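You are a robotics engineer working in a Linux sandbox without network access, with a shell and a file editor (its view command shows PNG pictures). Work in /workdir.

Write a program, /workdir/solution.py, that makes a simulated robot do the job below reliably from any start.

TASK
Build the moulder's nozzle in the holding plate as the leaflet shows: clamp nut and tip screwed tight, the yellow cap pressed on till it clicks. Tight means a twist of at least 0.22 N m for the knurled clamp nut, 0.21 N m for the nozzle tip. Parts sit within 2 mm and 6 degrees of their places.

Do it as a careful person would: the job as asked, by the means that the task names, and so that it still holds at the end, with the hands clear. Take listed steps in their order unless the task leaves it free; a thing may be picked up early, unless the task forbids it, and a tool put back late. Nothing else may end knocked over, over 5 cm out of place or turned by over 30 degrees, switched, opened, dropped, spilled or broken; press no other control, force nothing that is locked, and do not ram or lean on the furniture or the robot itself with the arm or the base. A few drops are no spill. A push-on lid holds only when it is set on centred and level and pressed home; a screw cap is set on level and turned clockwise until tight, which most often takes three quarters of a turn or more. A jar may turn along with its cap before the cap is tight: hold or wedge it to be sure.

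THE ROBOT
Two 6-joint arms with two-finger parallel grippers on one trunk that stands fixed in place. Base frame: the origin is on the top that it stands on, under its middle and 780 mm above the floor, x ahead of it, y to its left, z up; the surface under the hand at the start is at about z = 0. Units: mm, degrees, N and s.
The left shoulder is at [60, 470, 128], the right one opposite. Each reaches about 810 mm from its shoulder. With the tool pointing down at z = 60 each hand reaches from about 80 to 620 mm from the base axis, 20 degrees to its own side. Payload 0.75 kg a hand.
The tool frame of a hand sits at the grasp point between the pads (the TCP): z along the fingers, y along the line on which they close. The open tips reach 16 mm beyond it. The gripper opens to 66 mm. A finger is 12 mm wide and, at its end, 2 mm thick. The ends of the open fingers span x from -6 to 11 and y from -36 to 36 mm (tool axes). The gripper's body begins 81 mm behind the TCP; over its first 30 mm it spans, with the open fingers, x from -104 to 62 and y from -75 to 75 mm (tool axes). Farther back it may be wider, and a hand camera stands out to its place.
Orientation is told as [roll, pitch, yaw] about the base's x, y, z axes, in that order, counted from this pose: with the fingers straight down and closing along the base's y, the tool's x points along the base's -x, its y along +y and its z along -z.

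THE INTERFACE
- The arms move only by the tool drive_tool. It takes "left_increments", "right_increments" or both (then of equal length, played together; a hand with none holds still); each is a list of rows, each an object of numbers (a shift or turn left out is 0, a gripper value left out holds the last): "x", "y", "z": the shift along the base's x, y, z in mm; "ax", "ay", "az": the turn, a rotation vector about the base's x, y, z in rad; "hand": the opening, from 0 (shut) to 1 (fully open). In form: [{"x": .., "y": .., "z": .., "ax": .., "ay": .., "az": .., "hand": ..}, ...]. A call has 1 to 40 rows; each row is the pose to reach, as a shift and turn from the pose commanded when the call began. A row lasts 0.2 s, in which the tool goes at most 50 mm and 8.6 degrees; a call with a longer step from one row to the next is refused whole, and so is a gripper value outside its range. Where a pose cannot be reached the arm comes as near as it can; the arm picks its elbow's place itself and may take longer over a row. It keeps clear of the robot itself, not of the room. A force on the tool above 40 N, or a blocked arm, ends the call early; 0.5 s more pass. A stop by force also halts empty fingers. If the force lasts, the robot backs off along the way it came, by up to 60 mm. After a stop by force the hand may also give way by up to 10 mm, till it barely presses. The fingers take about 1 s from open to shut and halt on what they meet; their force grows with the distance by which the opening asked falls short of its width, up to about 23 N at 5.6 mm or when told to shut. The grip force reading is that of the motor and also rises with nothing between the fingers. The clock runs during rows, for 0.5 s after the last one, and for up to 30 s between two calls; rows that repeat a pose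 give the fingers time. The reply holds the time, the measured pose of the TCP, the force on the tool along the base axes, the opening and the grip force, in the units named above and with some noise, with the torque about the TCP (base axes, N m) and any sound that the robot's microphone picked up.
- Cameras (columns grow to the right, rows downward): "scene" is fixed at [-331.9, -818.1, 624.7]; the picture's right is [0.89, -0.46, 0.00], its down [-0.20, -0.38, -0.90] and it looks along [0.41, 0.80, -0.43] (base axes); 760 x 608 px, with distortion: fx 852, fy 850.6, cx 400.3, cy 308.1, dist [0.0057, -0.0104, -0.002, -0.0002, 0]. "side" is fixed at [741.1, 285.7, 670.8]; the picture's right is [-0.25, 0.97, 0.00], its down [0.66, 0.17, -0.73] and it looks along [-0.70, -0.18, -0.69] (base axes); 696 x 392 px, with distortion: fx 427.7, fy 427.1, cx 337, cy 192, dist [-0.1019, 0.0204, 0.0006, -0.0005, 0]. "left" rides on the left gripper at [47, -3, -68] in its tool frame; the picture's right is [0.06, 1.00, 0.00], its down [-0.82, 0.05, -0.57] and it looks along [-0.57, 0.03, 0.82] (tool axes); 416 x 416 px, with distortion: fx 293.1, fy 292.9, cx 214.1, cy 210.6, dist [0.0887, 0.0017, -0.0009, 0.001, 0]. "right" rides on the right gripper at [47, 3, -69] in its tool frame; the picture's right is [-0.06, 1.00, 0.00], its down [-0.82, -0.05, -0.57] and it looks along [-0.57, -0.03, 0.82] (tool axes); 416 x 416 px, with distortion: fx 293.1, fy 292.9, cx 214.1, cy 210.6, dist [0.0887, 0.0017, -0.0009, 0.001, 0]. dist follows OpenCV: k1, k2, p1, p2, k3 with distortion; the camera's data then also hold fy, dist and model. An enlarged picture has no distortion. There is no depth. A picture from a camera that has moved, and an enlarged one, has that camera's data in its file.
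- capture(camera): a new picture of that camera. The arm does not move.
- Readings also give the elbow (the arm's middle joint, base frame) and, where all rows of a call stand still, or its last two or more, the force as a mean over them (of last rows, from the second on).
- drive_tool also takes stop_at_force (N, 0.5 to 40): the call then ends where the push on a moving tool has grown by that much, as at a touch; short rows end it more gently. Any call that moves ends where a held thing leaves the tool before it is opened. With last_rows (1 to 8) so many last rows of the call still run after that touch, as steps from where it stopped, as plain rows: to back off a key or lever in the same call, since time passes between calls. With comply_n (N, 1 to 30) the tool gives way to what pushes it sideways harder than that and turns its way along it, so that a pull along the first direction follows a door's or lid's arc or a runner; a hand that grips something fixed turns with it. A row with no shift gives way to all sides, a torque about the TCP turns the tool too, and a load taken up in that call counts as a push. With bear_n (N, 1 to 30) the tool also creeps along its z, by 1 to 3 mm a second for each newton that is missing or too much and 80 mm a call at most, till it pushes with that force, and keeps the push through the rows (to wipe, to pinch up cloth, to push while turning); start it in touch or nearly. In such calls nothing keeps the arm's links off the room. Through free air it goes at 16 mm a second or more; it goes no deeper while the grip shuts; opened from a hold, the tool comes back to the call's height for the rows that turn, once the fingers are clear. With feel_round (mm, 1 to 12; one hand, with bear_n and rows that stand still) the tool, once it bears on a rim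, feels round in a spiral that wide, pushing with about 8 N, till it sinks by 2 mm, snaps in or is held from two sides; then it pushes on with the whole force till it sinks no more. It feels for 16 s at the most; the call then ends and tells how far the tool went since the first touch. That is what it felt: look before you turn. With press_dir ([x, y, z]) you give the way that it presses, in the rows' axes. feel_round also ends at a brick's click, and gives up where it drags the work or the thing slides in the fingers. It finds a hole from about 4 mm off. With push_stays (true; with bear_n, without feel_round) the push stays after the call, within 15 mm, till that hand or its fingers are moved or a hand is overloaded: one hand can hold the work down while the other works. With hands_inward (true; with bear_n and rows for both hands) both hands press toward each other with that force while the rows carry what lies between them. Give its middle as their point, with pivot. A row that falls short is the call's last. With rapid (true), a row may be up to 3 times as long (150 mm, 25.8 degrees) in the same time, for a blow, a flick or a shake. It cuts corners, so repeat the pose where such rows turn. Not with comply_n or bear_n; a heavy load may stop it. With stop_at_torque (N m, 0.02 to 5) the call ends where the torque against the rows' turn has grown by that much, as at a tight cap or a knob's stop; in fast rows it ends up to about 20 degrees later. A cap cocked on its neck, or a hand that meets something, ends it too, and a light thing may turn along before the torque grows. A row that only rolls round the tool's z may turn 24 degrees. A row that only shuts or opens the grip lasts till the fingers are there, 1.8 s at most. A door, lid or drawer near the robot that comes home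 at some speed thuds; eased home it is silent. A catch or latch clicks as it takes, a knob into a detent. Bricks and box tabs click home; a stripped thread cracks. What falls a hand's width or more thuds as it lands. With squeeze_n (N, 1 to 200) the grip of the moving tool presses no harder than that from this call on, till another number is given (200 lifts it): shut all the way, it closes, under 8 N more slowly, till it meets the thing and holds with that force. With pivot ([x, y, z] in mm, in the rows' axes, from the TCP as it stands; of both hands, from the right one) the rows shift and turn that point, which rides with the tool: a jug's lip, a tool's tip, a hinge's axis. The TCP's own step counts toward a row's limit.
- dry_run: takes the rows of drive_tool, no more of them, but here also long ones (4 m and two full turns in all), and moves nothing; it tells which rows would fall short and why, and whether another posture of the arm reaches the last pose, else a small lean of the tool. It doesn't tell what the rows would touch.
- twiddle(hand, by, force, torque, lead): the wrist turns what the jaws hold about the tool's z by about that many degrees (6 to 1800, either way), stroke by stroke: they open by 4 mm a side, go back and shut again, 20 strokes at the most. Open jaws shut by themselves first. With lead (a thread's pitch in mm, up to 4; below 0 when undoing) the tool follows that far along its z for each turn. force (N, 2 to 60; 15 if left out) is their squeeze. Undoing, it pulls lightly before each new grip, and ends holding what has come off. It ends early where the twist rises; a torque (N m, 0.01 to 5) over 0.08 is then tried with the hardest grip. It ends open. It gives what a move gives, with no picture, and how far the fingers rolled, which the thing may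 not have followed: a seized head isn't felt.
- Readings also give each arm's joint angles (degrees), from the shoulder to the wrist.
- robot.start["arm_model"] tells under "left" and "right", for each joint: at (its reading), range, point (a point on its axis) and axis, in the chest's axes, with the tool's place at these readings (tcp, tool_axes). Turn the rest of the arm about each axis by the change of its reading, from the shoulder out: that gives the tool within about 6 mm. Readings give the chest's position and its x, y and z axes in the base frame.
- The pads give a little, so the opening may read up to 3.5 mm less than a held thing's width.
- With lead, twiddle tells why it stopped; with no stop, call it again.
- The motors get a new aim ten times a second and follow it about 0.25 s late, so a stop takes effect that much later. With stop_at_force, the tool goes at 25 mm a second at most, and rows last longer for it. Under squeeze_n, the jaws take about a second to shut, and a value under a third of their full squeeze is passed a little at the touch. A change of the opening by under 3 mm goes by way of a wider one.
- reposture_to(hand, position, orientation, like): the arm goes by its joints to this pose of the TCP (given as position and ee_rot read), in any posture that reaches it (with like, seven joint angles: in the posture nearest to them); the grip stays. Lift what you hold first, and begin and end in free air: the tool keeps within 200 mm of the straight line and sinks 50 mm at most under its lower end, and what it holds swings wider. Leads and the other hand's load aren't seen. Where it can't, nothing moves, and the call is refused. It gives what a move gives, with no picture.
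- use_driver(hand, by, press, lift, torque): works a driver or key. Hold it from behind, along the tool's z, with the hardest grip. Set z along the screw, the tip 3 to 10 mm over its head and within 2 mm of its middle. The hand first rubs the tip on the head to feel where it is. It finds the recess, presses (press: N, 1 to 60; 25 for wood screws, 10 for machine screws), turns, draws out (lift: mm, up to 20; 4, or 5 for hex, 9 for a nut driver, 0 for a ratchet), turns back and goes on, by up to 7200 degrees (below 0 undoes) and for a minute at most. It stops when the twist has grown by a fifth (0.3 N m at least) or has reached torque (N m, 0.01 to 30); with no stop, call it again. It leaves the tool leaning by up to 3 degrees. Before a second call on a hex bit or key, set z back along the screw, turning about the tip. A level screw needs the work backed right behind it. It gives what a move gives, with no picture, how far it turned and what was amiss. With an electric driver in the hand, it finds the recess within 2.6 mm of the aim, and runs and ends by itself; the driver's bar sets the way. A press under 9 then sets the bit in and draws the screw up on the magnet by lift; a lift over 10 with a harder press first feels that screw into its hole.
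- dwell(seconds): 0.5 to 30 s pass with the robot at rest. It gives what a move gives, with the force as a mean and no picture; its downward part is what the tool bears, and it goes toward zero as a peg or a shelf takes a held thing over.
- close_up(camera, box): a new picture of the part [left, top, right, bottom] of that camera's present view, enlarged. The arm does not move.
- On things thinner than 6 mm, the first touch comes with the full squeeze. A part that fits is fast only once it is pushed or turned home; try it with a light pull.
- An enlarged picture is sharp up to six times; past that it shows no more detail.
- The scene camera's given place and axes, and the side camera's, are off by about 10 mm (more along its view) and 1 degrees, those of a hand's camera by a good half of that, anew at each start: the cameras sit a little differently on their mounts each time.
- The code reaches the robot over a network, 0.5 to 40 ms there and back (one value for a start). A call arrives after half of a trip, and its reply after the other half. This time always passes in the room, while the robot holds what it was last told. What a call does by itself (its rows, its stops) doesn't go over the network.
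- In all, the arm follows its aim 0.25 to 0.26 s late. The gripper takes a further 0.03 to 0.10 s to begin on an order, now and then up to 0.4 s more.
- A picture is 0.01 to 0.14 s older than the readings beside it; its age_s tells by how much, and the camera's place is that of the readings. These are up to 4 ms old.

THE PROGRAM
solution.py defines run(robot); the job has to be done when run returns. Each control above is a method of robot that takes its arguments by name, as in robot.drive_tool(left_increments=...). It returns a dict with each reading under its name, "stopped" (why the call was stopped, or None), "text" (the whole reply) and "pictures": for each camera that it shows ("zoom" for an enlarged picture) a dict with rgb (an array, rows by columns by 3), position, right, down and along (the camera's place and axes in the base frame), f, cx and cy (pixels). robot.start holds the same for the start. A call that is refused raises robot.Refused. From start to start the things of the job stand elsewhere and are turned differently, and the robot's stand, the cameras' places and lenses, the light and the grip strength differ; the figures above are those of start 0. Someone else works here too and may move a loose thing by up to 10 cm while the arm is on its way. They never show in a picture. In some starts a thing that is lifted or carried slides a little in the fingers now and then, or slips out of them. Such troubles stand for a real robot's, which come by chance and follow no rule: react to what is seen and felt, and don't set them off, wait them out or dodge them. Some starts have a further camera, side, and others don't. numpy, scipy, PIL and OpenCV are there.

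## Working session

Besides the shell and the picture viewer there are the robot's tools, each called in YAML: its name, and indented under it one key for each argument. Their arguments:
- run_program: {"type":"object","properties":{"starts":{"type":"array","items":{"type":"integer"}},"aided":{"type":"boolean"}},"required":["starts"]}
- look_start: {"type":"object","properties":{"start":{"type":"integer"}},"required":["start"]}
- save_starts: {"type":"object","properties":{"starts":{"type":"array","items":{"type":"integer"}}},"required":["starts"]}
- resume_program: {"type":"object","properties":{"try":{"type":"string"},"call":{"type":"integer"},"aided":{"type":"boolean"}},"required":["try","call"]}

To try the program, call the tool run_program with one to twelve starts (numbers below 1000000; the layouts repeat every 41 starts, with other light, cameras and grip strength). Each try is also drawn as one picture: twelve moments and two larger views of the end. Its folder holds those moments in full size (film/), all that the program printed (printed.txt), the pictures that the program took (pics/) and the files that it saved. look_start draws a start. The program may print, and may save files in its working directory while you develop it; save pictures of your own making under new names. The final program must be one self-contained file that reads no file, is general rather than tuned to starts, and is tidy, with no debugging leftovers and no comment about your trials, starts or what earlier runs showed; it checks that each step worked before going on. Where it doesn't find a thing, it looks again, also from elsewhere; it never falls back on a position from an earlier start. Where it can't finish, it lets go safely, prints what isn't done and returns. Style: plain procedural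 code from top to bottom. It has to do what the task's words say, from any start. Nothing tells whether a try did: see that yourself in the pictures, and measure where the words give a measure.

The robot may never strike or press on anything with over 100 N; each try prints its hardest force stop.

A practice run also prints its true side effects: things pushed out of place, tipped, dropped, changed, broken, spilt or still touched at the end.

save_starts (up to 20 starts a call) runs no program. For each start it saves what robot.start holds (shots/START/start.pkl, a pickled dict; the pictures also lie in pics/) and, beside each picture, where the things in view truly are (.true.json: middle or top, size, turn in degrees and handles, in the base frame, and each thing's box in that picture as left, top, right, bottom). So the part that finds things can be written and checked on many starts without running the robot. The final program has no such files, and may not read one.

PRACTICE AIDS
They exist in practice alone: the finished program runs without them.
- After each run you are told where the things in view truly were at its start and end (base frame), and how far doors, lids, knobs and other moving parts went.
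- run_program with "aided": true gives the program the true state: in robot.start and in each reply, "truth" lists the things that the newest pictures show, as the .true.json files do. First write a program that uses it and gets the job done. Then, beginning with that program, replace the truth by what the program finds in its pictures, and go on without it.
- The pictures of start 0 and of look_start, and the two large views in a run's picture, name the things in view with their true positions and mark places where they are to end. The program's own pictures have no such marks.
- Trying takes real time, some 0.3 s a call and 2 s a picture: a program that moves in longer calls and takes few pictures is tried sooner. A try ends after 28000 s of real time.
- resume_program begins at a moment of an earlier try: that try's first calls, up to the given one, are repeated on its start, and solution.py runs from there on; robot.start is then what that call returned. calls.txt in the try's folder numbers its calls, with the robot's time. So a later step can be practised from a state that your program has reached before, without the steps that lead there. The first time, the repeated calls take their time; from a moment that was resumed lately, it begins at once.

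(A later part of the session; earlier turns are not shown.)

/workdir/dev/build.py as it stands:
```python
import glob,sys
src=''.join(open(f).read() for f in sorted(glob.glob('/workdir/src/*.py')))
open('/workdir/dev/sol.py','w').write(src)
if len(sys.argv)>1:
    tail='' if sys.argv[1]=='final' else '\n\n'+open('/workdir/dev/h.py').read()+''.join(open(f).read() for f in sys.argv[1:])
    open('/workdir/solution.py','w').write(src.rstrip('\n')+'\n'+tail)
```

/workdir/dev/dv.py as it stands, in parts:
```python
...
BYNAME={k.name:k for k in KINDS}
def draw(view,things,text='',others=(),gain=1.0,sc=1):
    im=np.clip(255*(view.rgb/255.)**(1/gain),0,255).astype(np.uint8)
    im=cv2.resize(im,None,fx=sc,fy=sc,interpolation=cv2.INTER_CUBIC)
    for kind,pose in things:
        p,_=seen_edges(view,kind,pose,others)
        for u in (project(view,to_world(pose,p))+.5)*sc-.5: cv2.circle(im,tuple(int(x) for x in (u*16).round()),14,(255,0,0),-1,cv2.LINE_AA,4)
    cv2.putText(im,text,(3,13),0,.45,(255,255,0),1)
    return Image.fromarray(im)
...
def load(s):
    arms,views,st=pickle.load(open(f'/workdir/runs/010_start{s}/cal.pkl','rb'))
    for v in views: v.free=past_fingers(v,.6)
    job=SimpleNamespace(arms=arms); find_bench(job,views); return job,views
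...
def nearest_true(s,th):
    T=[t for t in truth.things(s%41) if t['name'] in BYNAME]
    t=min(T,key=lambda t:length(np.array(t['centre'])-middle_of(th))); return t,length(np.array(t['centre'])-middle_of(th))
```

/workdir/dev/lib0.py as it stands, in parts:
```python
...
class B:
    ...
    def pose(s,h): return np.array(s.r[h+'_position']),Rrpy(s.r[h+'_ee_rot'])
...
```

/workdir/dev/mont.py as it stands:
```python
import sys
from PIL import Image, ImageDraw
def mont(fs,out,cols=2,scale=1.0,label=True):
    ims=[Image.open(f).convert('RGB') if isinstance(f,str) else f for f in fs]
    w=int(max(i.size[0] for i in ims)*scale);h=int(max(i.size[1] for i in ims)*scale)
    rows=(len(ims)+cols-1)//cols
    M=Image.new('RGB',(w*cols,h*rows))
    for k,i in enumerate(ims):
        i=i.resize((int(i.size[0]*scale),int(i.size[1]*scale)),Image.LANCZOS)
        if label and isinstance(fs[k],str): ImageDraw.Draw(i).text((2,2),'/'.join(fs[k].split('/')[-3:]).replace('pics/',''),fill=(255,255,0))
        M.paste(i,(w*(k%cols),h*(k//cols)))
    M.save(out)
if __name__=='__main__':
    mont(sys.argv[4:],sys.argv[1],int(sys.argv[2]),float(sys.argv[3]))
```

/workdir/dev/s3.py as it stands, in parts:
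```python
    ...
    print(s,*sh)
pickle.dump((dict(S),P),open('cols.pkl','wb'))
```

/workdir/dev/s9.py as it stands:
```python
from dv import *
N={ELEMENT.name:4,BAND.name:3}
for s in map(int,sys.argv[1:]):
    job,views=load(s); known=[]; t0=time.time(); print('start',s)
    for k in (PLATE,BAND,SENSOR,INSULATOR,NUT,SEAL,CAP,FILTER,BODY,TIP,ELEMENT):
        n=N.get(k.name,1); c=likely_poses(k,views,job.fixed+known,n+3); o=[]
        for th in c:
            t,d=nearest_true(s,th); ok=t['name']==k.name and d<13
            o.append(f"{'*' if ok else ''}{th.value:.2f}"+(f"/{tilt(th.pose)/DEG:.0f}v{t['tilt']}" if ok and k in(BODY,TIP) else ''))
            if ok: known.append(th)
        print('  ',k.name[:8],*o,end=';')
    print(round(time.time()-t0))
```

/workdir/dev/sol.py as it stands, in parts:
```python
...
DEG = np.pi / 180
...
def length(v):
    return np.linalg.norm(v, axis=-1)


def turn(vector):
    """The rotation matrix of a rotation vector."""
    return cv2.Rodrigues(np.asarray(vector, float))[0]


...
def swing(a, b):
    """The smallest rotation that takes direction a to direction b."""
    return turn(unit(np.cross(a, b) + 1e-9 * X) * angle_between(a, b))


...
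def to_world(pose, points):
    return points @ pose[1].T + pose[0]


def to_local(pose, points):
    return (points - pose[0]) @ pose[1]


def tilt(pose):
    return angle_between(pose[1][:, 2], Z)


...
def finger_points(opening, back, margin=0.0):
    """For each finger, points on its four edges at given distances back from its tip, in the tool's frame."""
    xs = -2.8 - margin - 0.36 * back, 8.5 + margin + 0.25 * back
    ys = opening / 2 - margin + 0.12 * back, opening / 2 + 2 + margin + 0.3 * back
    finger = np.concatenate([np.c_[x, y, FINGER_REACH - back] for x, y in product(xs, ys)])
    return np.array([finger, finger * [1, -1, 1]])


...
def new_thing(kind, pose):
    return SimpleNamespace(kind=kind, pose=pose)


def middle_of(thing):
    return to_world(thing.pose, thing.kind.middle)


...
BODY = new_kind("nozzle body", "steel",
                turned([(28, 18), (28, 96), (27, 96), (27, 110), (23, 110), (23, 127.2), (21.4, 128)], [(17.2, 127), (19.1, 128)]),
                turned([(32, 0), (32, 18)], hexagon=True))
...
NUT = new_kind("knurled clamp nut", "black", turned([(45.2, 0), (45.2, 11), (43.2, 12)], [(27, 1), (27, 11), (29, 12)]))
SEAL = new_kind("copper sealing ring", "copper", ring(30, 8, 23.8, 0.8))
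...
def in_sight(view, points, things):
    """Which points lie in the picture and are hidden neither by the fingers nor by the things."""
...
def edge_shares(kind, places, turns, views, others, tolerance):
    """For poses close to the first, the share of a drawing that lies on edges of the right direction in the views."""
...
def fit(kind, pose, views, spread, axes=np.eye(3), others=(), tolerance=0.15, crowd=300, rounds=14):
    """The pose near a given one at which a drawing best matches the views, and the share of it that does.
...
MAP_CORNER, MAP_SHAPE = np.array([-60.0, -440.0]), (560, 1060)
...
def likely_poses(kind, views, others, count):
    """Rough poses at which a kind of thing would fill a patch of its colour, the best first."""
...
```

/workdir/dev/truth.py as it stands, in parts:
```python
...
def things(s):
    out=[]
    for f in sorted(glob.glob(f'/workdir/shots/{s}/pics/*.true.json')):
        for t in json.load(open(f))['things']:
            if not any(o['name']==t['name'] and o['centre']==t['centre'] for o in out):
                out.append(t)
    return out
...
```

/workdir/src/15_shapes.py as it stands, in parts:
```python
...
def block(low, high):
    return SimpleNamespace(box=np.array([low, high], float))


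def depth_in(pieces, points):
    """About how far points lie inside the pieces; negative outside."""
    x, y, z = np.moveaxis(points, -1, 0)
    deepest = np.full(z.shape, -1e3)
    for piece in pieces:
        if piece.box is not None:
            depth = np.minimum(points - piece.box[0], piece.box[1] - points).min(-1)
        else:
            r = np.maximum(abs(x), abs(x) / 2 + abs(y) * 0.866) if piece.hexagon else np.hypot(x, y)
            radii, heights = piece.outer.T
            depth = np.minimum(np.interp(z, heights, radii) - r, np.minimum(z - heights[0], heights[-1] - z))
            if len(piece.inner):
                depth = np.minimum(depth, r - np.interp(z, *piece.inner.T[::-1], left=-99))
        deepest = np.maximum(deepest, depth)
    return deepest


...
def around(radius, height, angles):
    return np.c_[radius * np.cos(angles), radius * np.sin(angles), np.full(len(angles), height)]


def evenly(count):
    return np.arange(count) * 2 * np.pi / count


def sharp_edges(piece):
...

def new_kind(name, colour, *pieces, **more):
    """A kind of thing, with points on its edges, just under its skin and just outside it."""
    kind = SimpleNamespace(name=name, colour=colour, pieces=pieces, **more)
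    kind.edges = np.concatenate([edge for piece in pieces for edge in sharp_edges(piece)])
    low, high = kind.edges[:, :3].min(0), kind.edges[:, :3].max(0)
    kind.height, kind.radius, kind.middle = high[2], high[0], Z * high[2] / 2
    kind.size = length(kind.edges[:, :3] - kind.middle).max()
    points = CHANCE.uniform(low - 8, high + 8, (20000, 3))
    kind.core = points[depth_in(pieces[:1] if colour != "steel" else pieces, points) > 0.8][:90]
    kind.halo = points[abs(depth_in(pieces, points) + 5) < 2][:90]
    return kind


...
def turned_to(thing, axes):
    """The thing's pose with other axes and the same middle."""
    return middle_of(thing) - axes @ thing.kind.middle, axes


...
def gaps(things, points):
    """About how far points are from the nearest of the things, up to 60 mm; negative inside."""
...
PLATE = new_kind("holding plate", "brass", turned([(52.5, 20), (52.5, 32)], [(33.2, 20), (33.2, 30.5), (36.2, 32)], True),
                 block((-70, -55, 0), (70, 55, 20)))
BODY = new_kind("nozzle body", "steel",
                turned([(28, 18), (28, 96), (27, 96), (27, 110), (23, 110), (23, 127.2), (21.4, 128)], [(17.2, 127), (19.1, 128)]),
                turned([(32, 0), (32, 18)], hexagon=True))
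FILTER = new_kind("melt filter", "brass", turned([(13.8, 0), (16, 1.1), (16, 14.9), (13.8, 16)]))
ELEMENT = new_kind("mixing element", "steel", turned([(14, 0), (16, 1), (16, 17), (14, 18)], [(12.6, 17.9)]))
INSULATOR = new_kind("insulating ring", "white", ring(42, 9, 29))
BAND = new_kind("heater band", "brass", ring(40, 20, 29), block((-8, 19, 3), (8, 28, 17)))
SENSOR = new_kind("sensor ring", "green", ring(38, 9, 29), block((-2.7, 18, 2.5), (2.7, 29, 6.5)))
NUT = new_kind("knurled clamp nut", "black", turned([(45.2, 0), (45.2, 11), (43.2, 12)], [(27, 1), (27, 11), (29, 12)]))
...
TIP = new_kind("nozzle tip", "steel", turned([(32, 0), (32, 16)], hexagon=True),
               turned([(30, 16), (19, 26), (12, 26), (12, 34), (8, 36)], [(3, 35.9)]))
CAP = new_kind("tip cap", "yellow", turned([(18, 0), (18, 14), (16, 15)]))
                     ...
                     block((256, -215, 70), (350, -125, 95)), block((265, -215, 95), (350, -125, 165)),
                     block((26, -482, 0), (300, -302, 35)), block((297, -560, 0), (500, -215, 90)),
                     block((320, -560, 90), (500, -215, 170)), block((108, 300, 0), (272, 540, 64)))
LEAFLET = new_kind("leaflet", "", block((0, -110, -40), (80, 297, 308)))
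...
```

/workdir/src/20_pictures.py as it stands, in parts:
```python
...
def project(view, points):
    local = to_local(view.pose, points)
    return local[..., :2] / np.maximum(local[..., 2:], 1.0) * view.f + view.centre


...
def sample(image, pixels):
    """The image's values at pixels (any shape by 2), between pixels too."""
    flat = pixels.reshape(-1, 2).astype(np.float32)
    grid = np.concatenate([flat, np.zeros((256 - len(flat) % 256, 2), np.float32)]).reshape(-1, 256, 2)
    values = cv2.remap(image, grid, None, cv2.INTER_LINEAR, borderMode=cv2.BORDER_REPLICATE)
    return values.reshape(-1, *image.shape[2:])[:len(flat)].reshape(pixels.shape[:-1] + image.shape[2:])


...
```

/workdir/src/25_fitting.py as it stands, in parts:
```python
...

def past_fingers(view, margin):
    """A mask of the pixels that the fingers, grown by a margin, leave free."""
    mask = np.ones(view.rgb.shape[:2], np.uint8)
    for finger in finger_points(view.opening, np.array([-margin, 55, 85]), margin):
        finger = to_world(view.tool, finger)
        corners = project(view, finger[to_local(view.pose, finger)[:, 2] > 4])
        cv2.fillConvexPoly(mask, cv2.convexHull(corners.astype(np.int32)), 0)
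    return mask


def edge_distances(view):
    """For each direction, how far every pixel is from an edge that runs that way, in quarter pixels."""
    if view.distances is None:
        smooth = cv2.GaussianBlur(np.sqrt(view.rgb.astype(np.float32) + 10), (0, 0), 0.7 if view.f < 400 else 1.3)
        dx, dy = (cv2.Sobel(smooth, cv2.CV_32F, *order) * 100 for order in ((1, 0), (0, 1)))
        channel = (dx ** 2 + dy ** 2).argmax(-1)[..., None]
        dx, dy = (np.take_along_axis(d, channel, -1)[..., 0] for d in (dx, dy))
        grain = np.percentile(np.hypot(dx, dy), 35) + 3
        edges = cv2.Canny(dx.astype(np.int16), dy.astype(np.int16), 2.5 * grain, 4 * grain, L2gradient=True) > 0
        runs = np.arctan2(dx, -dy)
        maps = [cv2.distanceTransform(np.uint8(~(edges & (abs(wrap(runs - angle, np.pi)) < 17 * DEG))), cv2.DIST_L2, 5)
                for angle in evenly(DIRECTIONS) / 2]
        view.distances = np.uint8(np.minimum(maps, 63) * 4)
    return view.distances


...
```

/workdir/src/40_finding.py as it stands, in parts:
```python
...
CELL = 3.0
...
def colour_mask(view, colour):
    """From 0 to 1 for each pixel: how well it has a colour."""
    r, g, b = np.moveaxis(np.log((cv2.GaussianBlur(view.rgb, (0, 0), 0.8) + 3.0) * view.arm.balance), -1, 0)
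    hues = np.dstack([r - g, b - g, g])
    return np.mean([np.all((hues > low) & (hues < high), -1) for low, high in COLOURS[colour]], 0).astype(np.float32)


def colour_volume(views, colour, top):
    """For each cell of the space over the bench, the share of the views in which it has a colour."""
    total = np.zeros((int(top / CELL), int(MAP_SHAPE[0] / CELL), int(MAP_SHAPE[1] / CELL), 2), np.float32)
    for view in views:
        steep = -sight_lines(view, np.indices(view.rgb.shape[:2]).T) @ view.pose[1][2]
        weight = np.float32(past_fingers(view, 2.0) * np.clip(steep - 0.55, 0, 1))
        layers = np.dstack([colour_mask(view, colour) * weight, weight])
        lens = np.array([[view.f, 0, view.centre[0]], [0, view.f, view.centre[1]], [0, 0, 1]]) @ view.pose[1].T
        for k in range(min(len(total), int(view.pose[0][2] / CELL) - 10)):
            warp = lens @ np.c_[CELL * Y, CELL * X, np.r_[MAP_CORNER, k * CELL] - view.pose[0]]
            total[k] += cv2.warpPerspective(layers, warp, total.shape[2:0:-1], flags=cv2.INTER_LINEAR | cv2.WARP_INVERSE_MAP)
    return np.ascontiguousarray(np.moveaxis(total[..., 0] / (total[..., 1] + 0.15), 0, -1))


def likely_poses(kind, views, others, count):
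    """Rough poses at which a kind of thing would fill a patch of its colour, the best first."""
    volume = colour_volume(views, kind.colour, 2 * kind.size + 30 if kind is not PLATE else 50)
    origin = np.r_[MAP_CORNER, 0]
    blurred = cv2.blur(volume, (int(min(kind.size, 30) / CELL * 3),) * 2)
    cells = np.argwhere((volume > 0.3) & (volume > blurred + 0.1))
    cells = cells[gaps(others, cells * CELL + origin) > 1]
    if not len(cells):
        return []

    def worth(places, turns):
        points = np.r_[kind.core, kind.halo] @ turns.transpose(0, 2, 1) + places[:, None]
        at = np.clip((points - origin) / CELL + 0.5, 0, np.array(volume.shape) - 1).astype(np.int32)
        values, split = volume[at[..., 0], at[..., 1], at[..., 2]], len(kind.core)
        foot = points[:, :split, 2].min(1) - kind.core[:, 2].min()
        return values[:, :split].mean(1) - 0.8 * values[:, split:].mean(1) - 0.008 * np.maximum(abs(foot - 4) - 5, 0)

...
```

```bash
cd /workdir && python3 - <<'E'
p='src/25_fitting.py'; s=open(p).read()
i=s.index('def past_fingers'); j=s.index('def edge_distances')
s=s[:i]+'''def past(view, clouds):
    """A mask of the pixels that are left free by convex things, each given as a cloud of points."""
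    mask = np.ones(view.rgb.shape[:2], np.uint8)
    for cloud in clouds:
        corners = project(view, cloud[to_local(view.pose, cloud)[:, 2] > 4])
        if len(corners):
            cv2.fillPoly(mask, [cv2.convexHull(corners.astype(np.int32))], 0)
    return mask


def past_fingers(view, margin):
    return past(view, to_world(view.tool, finger_points(view.opening, np.array([-margin, 55, 85]), margin)))


'''+s[j:]
open(p,'w').write(s)
p='src/15_shapes.py'; s=open(p).read()
s=s.replace("    kind.edges = np.concatenate([edge for piece in pieces for edge in sharp_edges(piece)])\n","""    for piece in pieces:
        piece.edges = np.concatenate(sharp_edges(piece))
    kind.edges = np.concatenate([piece.edges for piece in pieces])
""");open(p,'w').write(s)
p='src/40_finding.py'; s=open(p).read()
s=s.replace('''def colour_volume(views, colour, top):
    """For each cell of the space over the bench, the share of the views in which it has a colour."""''','''def colour_volume(views, colour, top, others):
    """For each cell of the space over the bench, the share of views in which it has a colour that no other thing explains."""''')
s=s.replace('''        weight = np.float32(past_fingers(view, 2.0) * np.clip(steep - 0.55, 0, 1))
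        layers = np.dstack([colour_mask(view, colour) * weight, weight])
''','''        mask = colour_mask(view, colour)
        unexplained = past(view, [to_world(thing.pose, piece.edges[:, :3]) for thing in others for piece in thing.kind.pieces])
        weight = np.float32(past_fingers(view, 2.0) * np.clip(steep - 0.5, 0, 1) * np.maximum(unexplained, 0.5 - 0.46 * (mask > 0)))
        layers = np.dstack([mask * weight, weight])
''')
s=s.replace("total[..., 0] / (total[..., 1] + 0.15)","(total[..., 0] + 0.08) / (total[..., 1] + 0.3)")
s=s.replace("if kind is not PLATE else 50)","if kind is not PLATE else 50, others)").replace("(volume > 0.3) &","(volume > 0.4) &")
open(p,'w').write(s)
E
python3 dev/build.py; cd dev; (python3 s9.py 0 2 3 4 6 14 > a.txt &  python3 s9.py 15 16 18 19 30 36 > b.txt; wait); cat a.txt b.txt | sed 's/ 0\./ ./g; s/\*0\./*./g; s/   / /g'
```

```text
start 0
 holding  *.82 .41 .34 .31; heater b *.62 *.57 *.56 .45 .38 .36; sensor r *.69 .28 .27 .26; insulati *.63 .36 .35 .34; knurled  .48 *.45 .44 .44; copper s *.57 .52 .47 .46; tip cap *.69 .22 .17 .16; melt fil *.56 .43 .38 .29; nozzle b *.58/91v91 .52 .49 .49; nozzle t *.65/145v0 *.64/10v0 .49 .45; mixing e *.72 *.70 *.68 .65 *.64 .63 .51;13
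start 2
 holding  *.85 .40 .35 .32; heater b *.64 *.61 *.59 .40 .36 .36; sensor r *.68 .33 .25; insulati *.63 .39 .38 .28; knurled  .47 .47 .46 *.46; copper s *.62 .31 .30 .29; tip cap *.62 .24 .23 .11; melt fil *.71 .33 .30 .30; nozzle b .53 .51 *.50/172v0 .41; nozzle t *.64/14v0 *.62/133v0 .60 .44; mixing e *.64 *.64 *.61 *.53 .53 .46 .45;13
start 3
 holding  *.83 .41 .37 .36; heater b *.62 *.62 *.60 .37 .37 .37; sensor r *.69 .27 .27; insulati *.65 .39 .38 .38; knurled  .45 .42 .42 *.39; copper s *.76 .33 .33 .32; tip cap *.70 .18 .14 .13; melt fil *.68 .39 .34 .28; nozzle b .60 .47 *.46/2v0 .43; nozzle t *.70/152v0 *.69/45v0 .48 .46; mixing e *.70 *.70 *.66 *.64 .61 .53 .51;12
start 4
 holding  *.85 .34 .31; heater b *.63 *.63 *.55 .38 .38 .37; sensor r *.69 .40 .37 .29; insulati *.60 .40 .39 .39; knurled  *.49 .47 .45 .40; copper s *.48 .41 .39 .35; tip cap *.76; melt fil *.82 .30 .28 .25; nozzle b *.56/6v0 .49 .44 .43; nozzle t *.68/37v0 *.64/153v0 .50 .46; mixing e *.70 *.69 *.67 *.56 .51 .50 .50;12
start 6
 holding  *.83 .35 .33; heater b *.66 *.63 *.51 .44 .37 .37; sensor r *.68; insulati *.66 .40 .34 .34; knurled  *.45 .44 *.43 .41; copper s *.67 .45 .44 .38; tip cap *.61; melt fil *.75 .35 .30 .26; nozzle b .51 *.46/11v0 .39 .33; nozzle t *.58/31v21 .56 .48 .43; mixing e *.69 *.65 *.61 *.59 .57 .56 .54;12
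start 14
 holding  *.85 .33 .31 .31; heater b *.63 *.59 *.55 .41 .40 .34; sensor r *.67 .33 .32 .29; insulati *.61 .38 .34 .29; knurled  .49 .46 .45 .45; copper s *.59 .39 .37 .35; tip cap *.33 .21; melt fil *.68 .29 .23 .21; nozzle b .56 .52 .49 .48; nozzle t *.68/28v0 *.65/131v0 *.65/41v0 .55; mixing e *.72 *.70 *.68 *.67 .56 .56 .49;12
start 15
 holding  *.85 .35 .30; heater b *.63 *.63 *.56 .37 .37 .37; sensor r *.71 .39 .29; insulati *.63 .40 .38 .36; knurled  *.64 .45 .41 .40; copper s *.62 .36 .34 .31; tip cap *.69 .17; melt fil *.74 .29 .25 .25; nozzle b .57 .48 .44 .40; nozzle t .52 .50 *.49/71v0 .47; mixing e *.71 *.69 *.64 *.62 .51 .51 .50;12
start 16
 holding  *.85 .36 .35 .33; heater b *.64 *.64 *.57 .32 .30 .29; sensor r *.68 .25 .24; insulati *.63 .39 .38 .38; knurled  *.66 .47 .43 .41; copper s *.62 .37 .36 .35; tip cap *.68; melt fil .29 .28 .26 .26; nozzle b *.63/2v0 .53 .43 .38; nozzle t .59 *.56/100v19 .44 .43; mixing e *.73 *.64 *.64 .58 .51 .50 .50;13
start 18
 holding  *.83 .32 .31; heater b *.63 *.59 *.49 .36 .35 .33; sensor r *.71 .38 .33 .31; insulati *.66 .42 .39 .37; knurled  .49 *.49 .47 .45; copper s *.56 .52 .52 .51; tip cap *.68 .22; melt fil *.59 .38 .24 .22; nozzle b .50 .44 *.43/27v37 .40; nozzle t *.70/121v0 .53 .51; mixing e *.70 *.66 *.55 .55 .53 .51 *.50;12
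start 19
 holding  *.86 .35 .34 .33; heater b *.62 *.61 *.56 .42 .35 .33; sensor r *.67; insulati *.63 .42 .39 .33; knurled  *.43 .37 .37 .35; copper s *.57 .48 .38 .35; tip cap *.78; melt fil *.75 .29 .27 .26; nozzle b *.59/3v0 .49 .41 .38; nozzle t *.57/57v17 *.55/53v17 .53 .51; mixing e *.71 *.69 *.67 *.62 .58 .51 .48;12
start 30
 holding  *.84 .38 .34 .31; heater b *.63 *.59 *.57 .41 .40 .39; sensor r *.66 .29 .28 .20; insulati *.58 .40 .39 .37; knurled  *.50 .44 .44 .42; copper s *.54 .38 .37 .35; tip cap *.70 .27 .17 .12; melt fil *.62 .39 .34 .30; nozzle b .51 .46 *.44/4v0 .44; nozzle t .68 *.65/51v0 *.63/88v0 .50; mixing e *.68 *.68 *.67 .59 *.56 .48 .45;12
start 36
 holding  *.84 .32 .32; heater b *.66 *.49 *.47 .38 .38 .37; sensor r *.70 .41 .38 .35; insulati *.66 .44 .39 .31; knurled  *.48 .46 .46 .40; copper s *.73 .53 .50 .49; tip cap *.71 .22; melt fil *.73 .34 .27 .25; nozzle b *.59/2v0 .45 .35 .34; nozzle t *.63/132v0 *.60/31v0 .47 .43; mixing e *.71 *.67 *.67 *.61 .52 .51 .51;12
```

```bash
cd /workdir/dev; cat > s10.py <<'E'
from dv import *
ims=[]
P=pickle.load(open('cols.pkl','rb'))[1]
for s in map(int,sys.argv[1:]):
    job,views=load(s); known=[new_thing(PLATE,p) for n,p,_ in P[s] if n==PLATE.name]
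    for k in (NUT,BODY,SEAL):
        vol=colour_volume(views,k.colour,60,job.fixed+known); im=cv2.cvtColor(np.uint8(cv2.resize(vol[:,:,4],None,fx=1.8,fy=1.8)*255),cv2.COLOR_GRAY2RGB)
        u=lambda p:tuple(int(x) for x in ((p[:2]-MAP_CORNER)*.6)[::-1])
        for th in likely_poses(k,views,job.fixed+known,4):
            cv2.circle(im,u(th.pose[0]),6,(255,0,0)); cv2.line(im,u(th.pose[0]),u(to_world(th.pose,Z*k.height)),(255,0,0)); cv2.putText(im,f'{th.value:.2f} z{middle_of(th)[2]:.0f}',u(th.pose[0]+[0,12,0]),0,.4,(255,255,0))
        for t in truth.things(s):
            if t['name']==k.name: cv2.circle(im,u(np.array(t['centre'])),14,(0,255,0))
        ims.append(Image.fromarray(im))
mont(ims,'m1.png',3)
E
python3 s10.py 14 15 0
```

```text
(no output)
```

View /workdir/dev/m1.png

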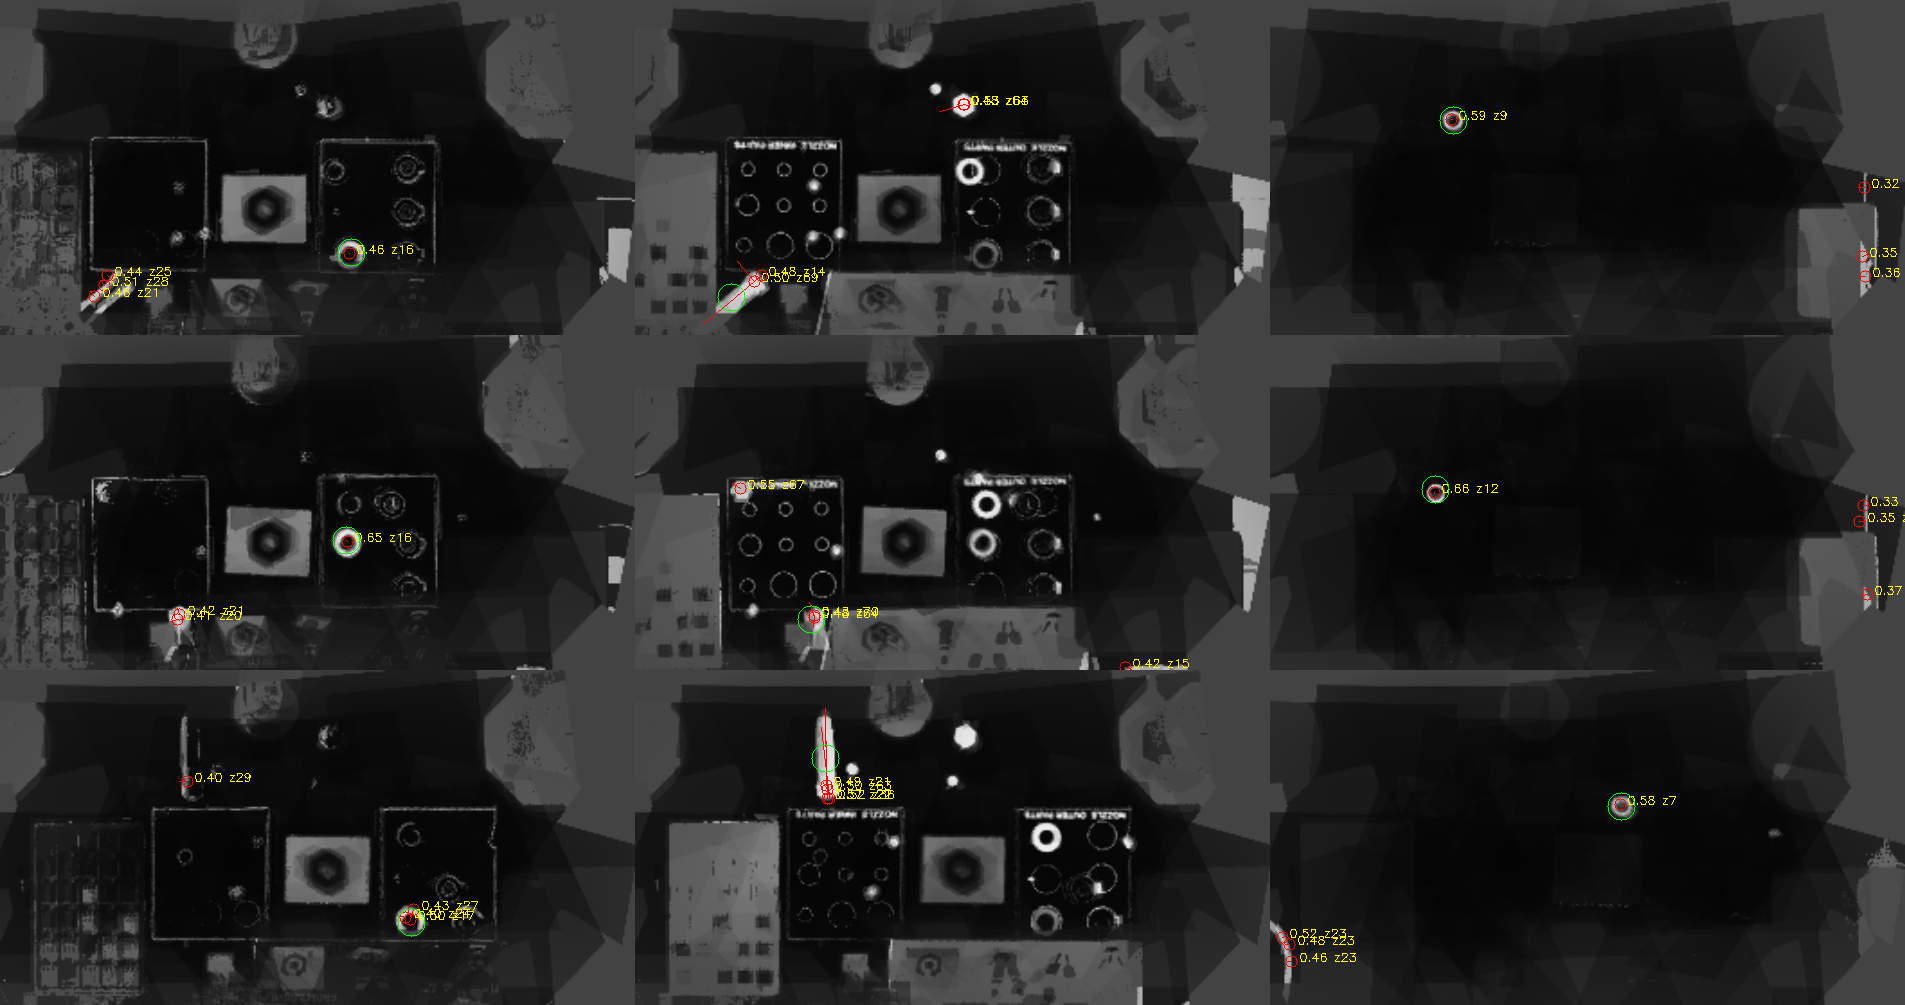

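```bash
cd /workdir && python3 - <<'E'
p='src/15_shapes.py'; s=open(p).read()
s=s.replace("block((26, -482, 0), (300, -302, 35))","block((26, -700, 0), (300, -302, 35))").replace("block((108, 300, 0), (272, 540, 64)))","block((108, 300, 0), (272, 560, 64)),\n                     block((285, 297, 0), (500, 600, 30)))")
s=s.replace("def new_kind(name, colour, *pieces, **more):","def new_kind(name, colour, *pieces, period=0, **more):").replace("pieces=pieces, **more)","pieces=pieces, period=period * DEG, **more)")
s=s.replace('''and just outside it."""''','''and just outside it.

    period is the turn about its axis, in degrees, after which it looks the same; 0 for round things."""''')
s=s.replace("(70, 55, 20)))","(70, 55, 20)), period=180)").replace("(32, 18)], hexagon=True))","(32, 18)], hexagon=True), period=60)").replace("(8, 28, 17)))","(8, 28, 17)), period=360)").replace("29, 6.5)))","29, 6.5)), period=360)").replace("[(3, 35.9)]))","[(3, 35.9)]), period=60)")
open(p,'w').write(s)
p='src/40_finding.py'; s=open(p).read()
s=s.replace("- 0.008 * np.maximum(abs(foot - 4) - 5, 0)","- np.interp(foot, (-20, -1, 9, 35, 90), (0.6, 0, 0, 0.2, 1))")
s=s.replace("""    cells = cells[gaps(others, cells * CELL + origin) > 1]
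""","""    cells = cells[(gaps(others, cells * CELL + origin) > 1) & (cells[:, 1] * CELL + origin[1] < 570)]
""")
s+='''def best_views(views, point, others, count=4):
    seeing = [view for view in views if in_sight(view, point + 6 * np.r_[np.eye(3), -np.eye(3)], others).sum() >= 4]
    return sorted(seeing, key=lambda view: length(view.pose[0] - point) / view.f)[:count]


def colour_share(thing, views, others):
    points = to_world(thing.pose, thing.kind.core)
    values = [sample(colour_mask(view, thing.kind.colour), project(view, points))[in_sight(view, points, others)] for view in views]
    return np.concatenate([[0.0], *values]).mean()


def make_out(thing, views, others, tolerance):
    """Settle how a roughly placed thing stands or lies. Tells how well it then matches the views."""
    kind, rough = thing.kind, thing.pose[1]

    def best_of(attitudes, shift, keep):
        tried = [fit(kind, turned_to(thing, axes), views, (shift,) * 3 + (3, 3, 3), others=others, tolerance=0.5 + shift / 4,
                     crowd=60, rounds=2) for axes in attitudes]
        sway = min(6, 150 / kind.size)
        tried = [fit(kind, pose, views, (1.2, 1.2, 1.5, sway, sway, sway if kind.period else 0), pose[1], others, tolerance, 120, 9)
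                 for pose, _ in sorted(tried, key=lambda entry: -entry[1])[:keep]]
        return max(tried, key=lambda entry: entry[1])

    directions = [rough[:, 2], -rough[:, 2], Z]
    if kind.size < 40:
        directions += [-Z, *around(0.34, 0.94, evenly(5)), *around(1, 0, evenly(12 if kind is TIP else 9))]
    thing.pose, share = best_of([swing(rough[:, 2], direction) @ rough for direction in directions], 2.5 + kind.size / 30, 3)
    if kind.period:
        thing.pose, share = best_of([thing.pose[1] @ turn(Z * spin) for spin in np.arange(0, kind.period - 0.1, 12 * DEG)], 0.7, 2)
    return share * min(1.0, colour_share(thing, views, others) + 0.5)


def spot(kind, views, others, count):
    """Up to so many things of a kind that the views show, the surest first."""
    found = []
    for thing in likely_poses(kind, views, others, count + 5):
        seeing = best_views(views, middle_of(thing), others)
        if seeing and gaps(found, middle_of(thing)[None]) > 2:
            thing.share = make_out(thing, seeing, others, 0.5) - 0.12 / len(seeing)
            found = sorted(found + [thing], key=lambda other: -other.share)
    return found


'''
open(p,'w').write(s)
E
python3 dev/build.py; cd dev; cat > s9.py <<'E'
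from dv import *
N={ELEMENT.name:4,BAND.name:3}
for s in map(int,sys.argv[1:]):
    job,views=load(s); known=[]; t0=time.time(); print('S',s,end=' ')
    for k in (PLATE,BAND,SENSOR,INSULATOR,SEAL,CAP,FILTER,TIP,BODY,NUT,ELEMENT):
        n=N.get(k.name,1); c=spot(k,views,job.fixed+known,n); o=[]; used=[]
        for th in c[:n+2]:
            t,d=nearest_true(s,th); ok=t['name']==k.name and d<13 and t not in used
            dt=abs(tilt(th.pose)/DEG-t['tilt']); dt=min(dt,abs(180-tilt(th.pose)/DEG-t['tilt'])) if k not in(BODY,TIP) else dt
            o.append(f"{'*' if ok else ''}{th.share*100:.0f}"+(f"/{tilt(th.pose)/DEG:.0f}v{t['tilt']}" if ok and dt>7 else ''))
            if ok: known.append(th); used.append(t)
        print(k.name.split()[-1 if 'ring' not in k.name else 0][:4],*o,end='; ')
    print(round(time.time()-t0))
E
export OMP_NUM_THREADS=1 OPENBLAS_NUM_THREADS=1; (python3 s9.py 0 2 3 4 6 14 > a.txt &  python3 s9.py 15 16 18 19 30 36 > b.txt; wait); cat a.txt b.txt
```

```text
S 0 plat *62 15 13; band *65 65 *65 *61 16; sens *66 66 66; insu *75 74 64; copp *75 35 34; cap *73 48 25; filt *66 35 24; tip *59 30 27; body *64 24 17; nut *61 60 51; elem *66 *65 *65 *61 47 46; 86
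S 2 plat 68 18 15; band *72 *68 *66 30; sens *68 67 67; insu *73 72 68; copp *79 72 58; cap *70/9v0 32 30; filt *73 37 31; tip *57 24 18; body *57 34 20; nut *60 52 33; elem *64 *63 *61/168v0 44 *42 33; 77
S 3 plat *54 16 16; band *71 *62 *61 61 11; sens *68 67 67; insu *76 74 68; copp *88 79 43; cap *71 44 30; filt *63 27 16; tip *55 36 18; body *53 35; nut *60 60 59; elem *65 *62 *58 *58 45 42; 75
S 4 plat *59 21 17; band *67 *65 *63 59 13; sens *70 69 69; insu *77 64 64; copp *59 58 26; cap *70; filt *68; tip *61 45 30; body *58 30 20; nut *61 61 59; elem *66 *61 *55 *43 43 39; 76
S 6 plat *58 21 17; band *61 *61 *56 25 16; sens *66 65 19; insu *81 65 24; copp *72 22 20; cap *69; filt *61; tip *45 25 25; body *54 18 10; nut *65 64 64; elem *66 *65/172v0 *56 *44 44 42; 76
S 14 plat 68 19 18; band *66 *65 *62 28 23; sens *67 67 55; insu *74 71 66; copp *76 42 25; cap *72 26 23; filt *57 32 29; tip *59 27 22; body 43 *32/48v71 19; nut *60 37 35; elem *68 *64 *64 *63 44 40; 81
S 15 plat *60 21 19; band *70 *69 *67 66 17; sens *71 71 71; insu *76 70 26; copp *77 72 59; cap *74 35; filt *71; tip *47 34 33; body *38/3v12 33 27; nut *75 67 24; elem *70 *65 *63 *55/14v0 45 39; 81
S 16 plat *59 19 18; band *66 *63 63 63 61; sens *68 68 66; insu *82 80 74; copp *79 69 55; cap *51; filt 30 29 28; tip *49 48 32; body *53 30 22; nut *72 71 68; elem *63 *61 *60 43 41 36; 81
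S 18 plat *61 19 19; band *70 *67 *64 7; sens *69 69 68; insu *76 76 72; copp *80 79 77; cap *74 32; filt *63 47; tip *61 29 25; body 24 19 16; nut *57 56 55; elem *70 *67 *62/170v0 *56 40 39; 74
S 19 plat *63 22 19; band *66 *66 65 *64 12; sens *67 66 66; insu *73 67 66; copp *75/175v19 37 30; cap *70; filt *71; tip *51 33; body *56 32 19; nut *60 45 15; elem *69 *68 *65 *53 42 41; 69
S 30 plat *54 19 18; band *62 62 *59 *58 26; sens *61 61 61; insu *70 61 59; copp *74 74 73; cap *69 38 33; filt *52 29 22; tip *57 40 25; body *60 21 16; nut *63 60 37; elem *73/165v0 *61 *57 *52 46 39; 82
S 36 plat *62 22 15; band *71 *63 *42 21 11; sens *70 67 21; insu *81 74 71; copp *82 76 24; cap *73 40; filt 78 *71 56; tip *56 38 24; body *57 34 18; nut *64 59 34; elem *69 *69 *66 *63 48 43; 76
```

```bash
cd /workdir && python3 - <<'E'
p='src/40_finding.py'; s=open(p).read()
s=s.replace("""    directions = [rough[:, 2], -rough[:, 2], Z]
""","""    directions = [Z] if kind is PLATE else [rough[:, 2], -rough[:, 2], Z]
""")
s=s.replace("if seeing and gaps(found, middle_of(thing)[None]) > 2:","if seeing and all(other.share < 0.3 or length(middle_of(other) - middle_of(thing)) > 1.3 * kind.radius for other in found):")
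s=s.replace("""    return share * min(1.0, colour_share(thing, views, others) + 0.5)
""","""    beside = thing.pose[0] + np.r_[[0 * Z], around(4, 0, evenly(12)), around(7, 0, evenly(12))]
    clutter = edge_shares(kind, beside, np.array([thing.pose[1]] * len(beside)), views, others, tolerance)[1:].mean()
    return (share - clutter) * min(1.0, colour_share(thing, views, others) + 0.4)
""").replace("0.12 / len(seeing)","0.08 / len(seeing)")
open(p,'w').write(s)
E
python3 dev/build.py; cd dev; python3 - <<'E'
s=open('dv.py').read()
s+='''
def crop(v,th,text,others=(),size=230):
    im=np.array(draw(v,[(th.kind,th.pose)],'',others,1.4,4)); c=(project(v,middle_of(th))+.5)*4; h=max(90,4*1.25*th.kind.size*v.f/length(v.pose[0]-middle_of(th)))
    im=cv2.resize(cv2.getRectSubPix(im,(int(2*h),)*2,tuple(c)),(size,size),interpolation=cv2.INTER_AREA); cv2.putText(im,text,(3,13),0,.42,(255,255,0),1); return Image.fromarray(im)
'''
open('dv.py','w').write(s)
E
cat > s11.py <<'E'
from dv import *
P=pickle.load(open('cols.pkl','rb'))[1]; ims=[]
for s,k,n in eval(sys.argv[1]):
    job,views=load(s); known=[new_thing(BYNAME[nm],p) for nm,p,_ in P[s] if nm!=k.name or k is ELEMENT]; O=job.fixed+known
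    for th in spot(k,views,O,1)[:n]:
        vs=best_views(views,middle_of(th),O)
        for v in (vs*4)[:4]: ims.append(crop(v,th,f'{s} {th.share:.2f} {th.value:.2f} {middle_of(th).round()}',O))
    print(s,[(t['centre'],t['tilt']) for t in truth.things(s) if t['name']==k.name])
mont(ims,'m1.png',8)
E
python3 s11.py "[(14,BODY,2),(15,BODY,1),(18,BODY,2),(36,FILTER,2),(16,FILTER,1),(4,ELEMENT,2),(6,ELEMENT,3),(16,BAND,3)]"
```

```text
14 [([436.0, -280.0, 38.0], 71)]
15 [([414.0, -146.0, 69.0], 12)]
18 [([445.0, -64.0, 61.0], 37)]
36 [([192.0, 258.0, 8.0], 0)]
16 [([364.0, 105.0, 16.0], 0)]
4 [([139.0, 35.0, 9.0], 0), ([182.0, -149.0, 17.0], 0), ([149.0, -203.0, 8.0], 90), ([344.0, -99.0, 17.0], 0)]
6 [([128.0, 224.0, 9.0], 0), ([415.0, -38.0, 8.0], 90), ([405.0, -81.0, 8.0], 90), ([340.0, -141.0, 17.0], 0)]
16 [([216.0, 243.0, 18.0], 0), ([296.0, 229.0, 18.0], 0), ([360.0, 243.0, 18.0], 0)]
```

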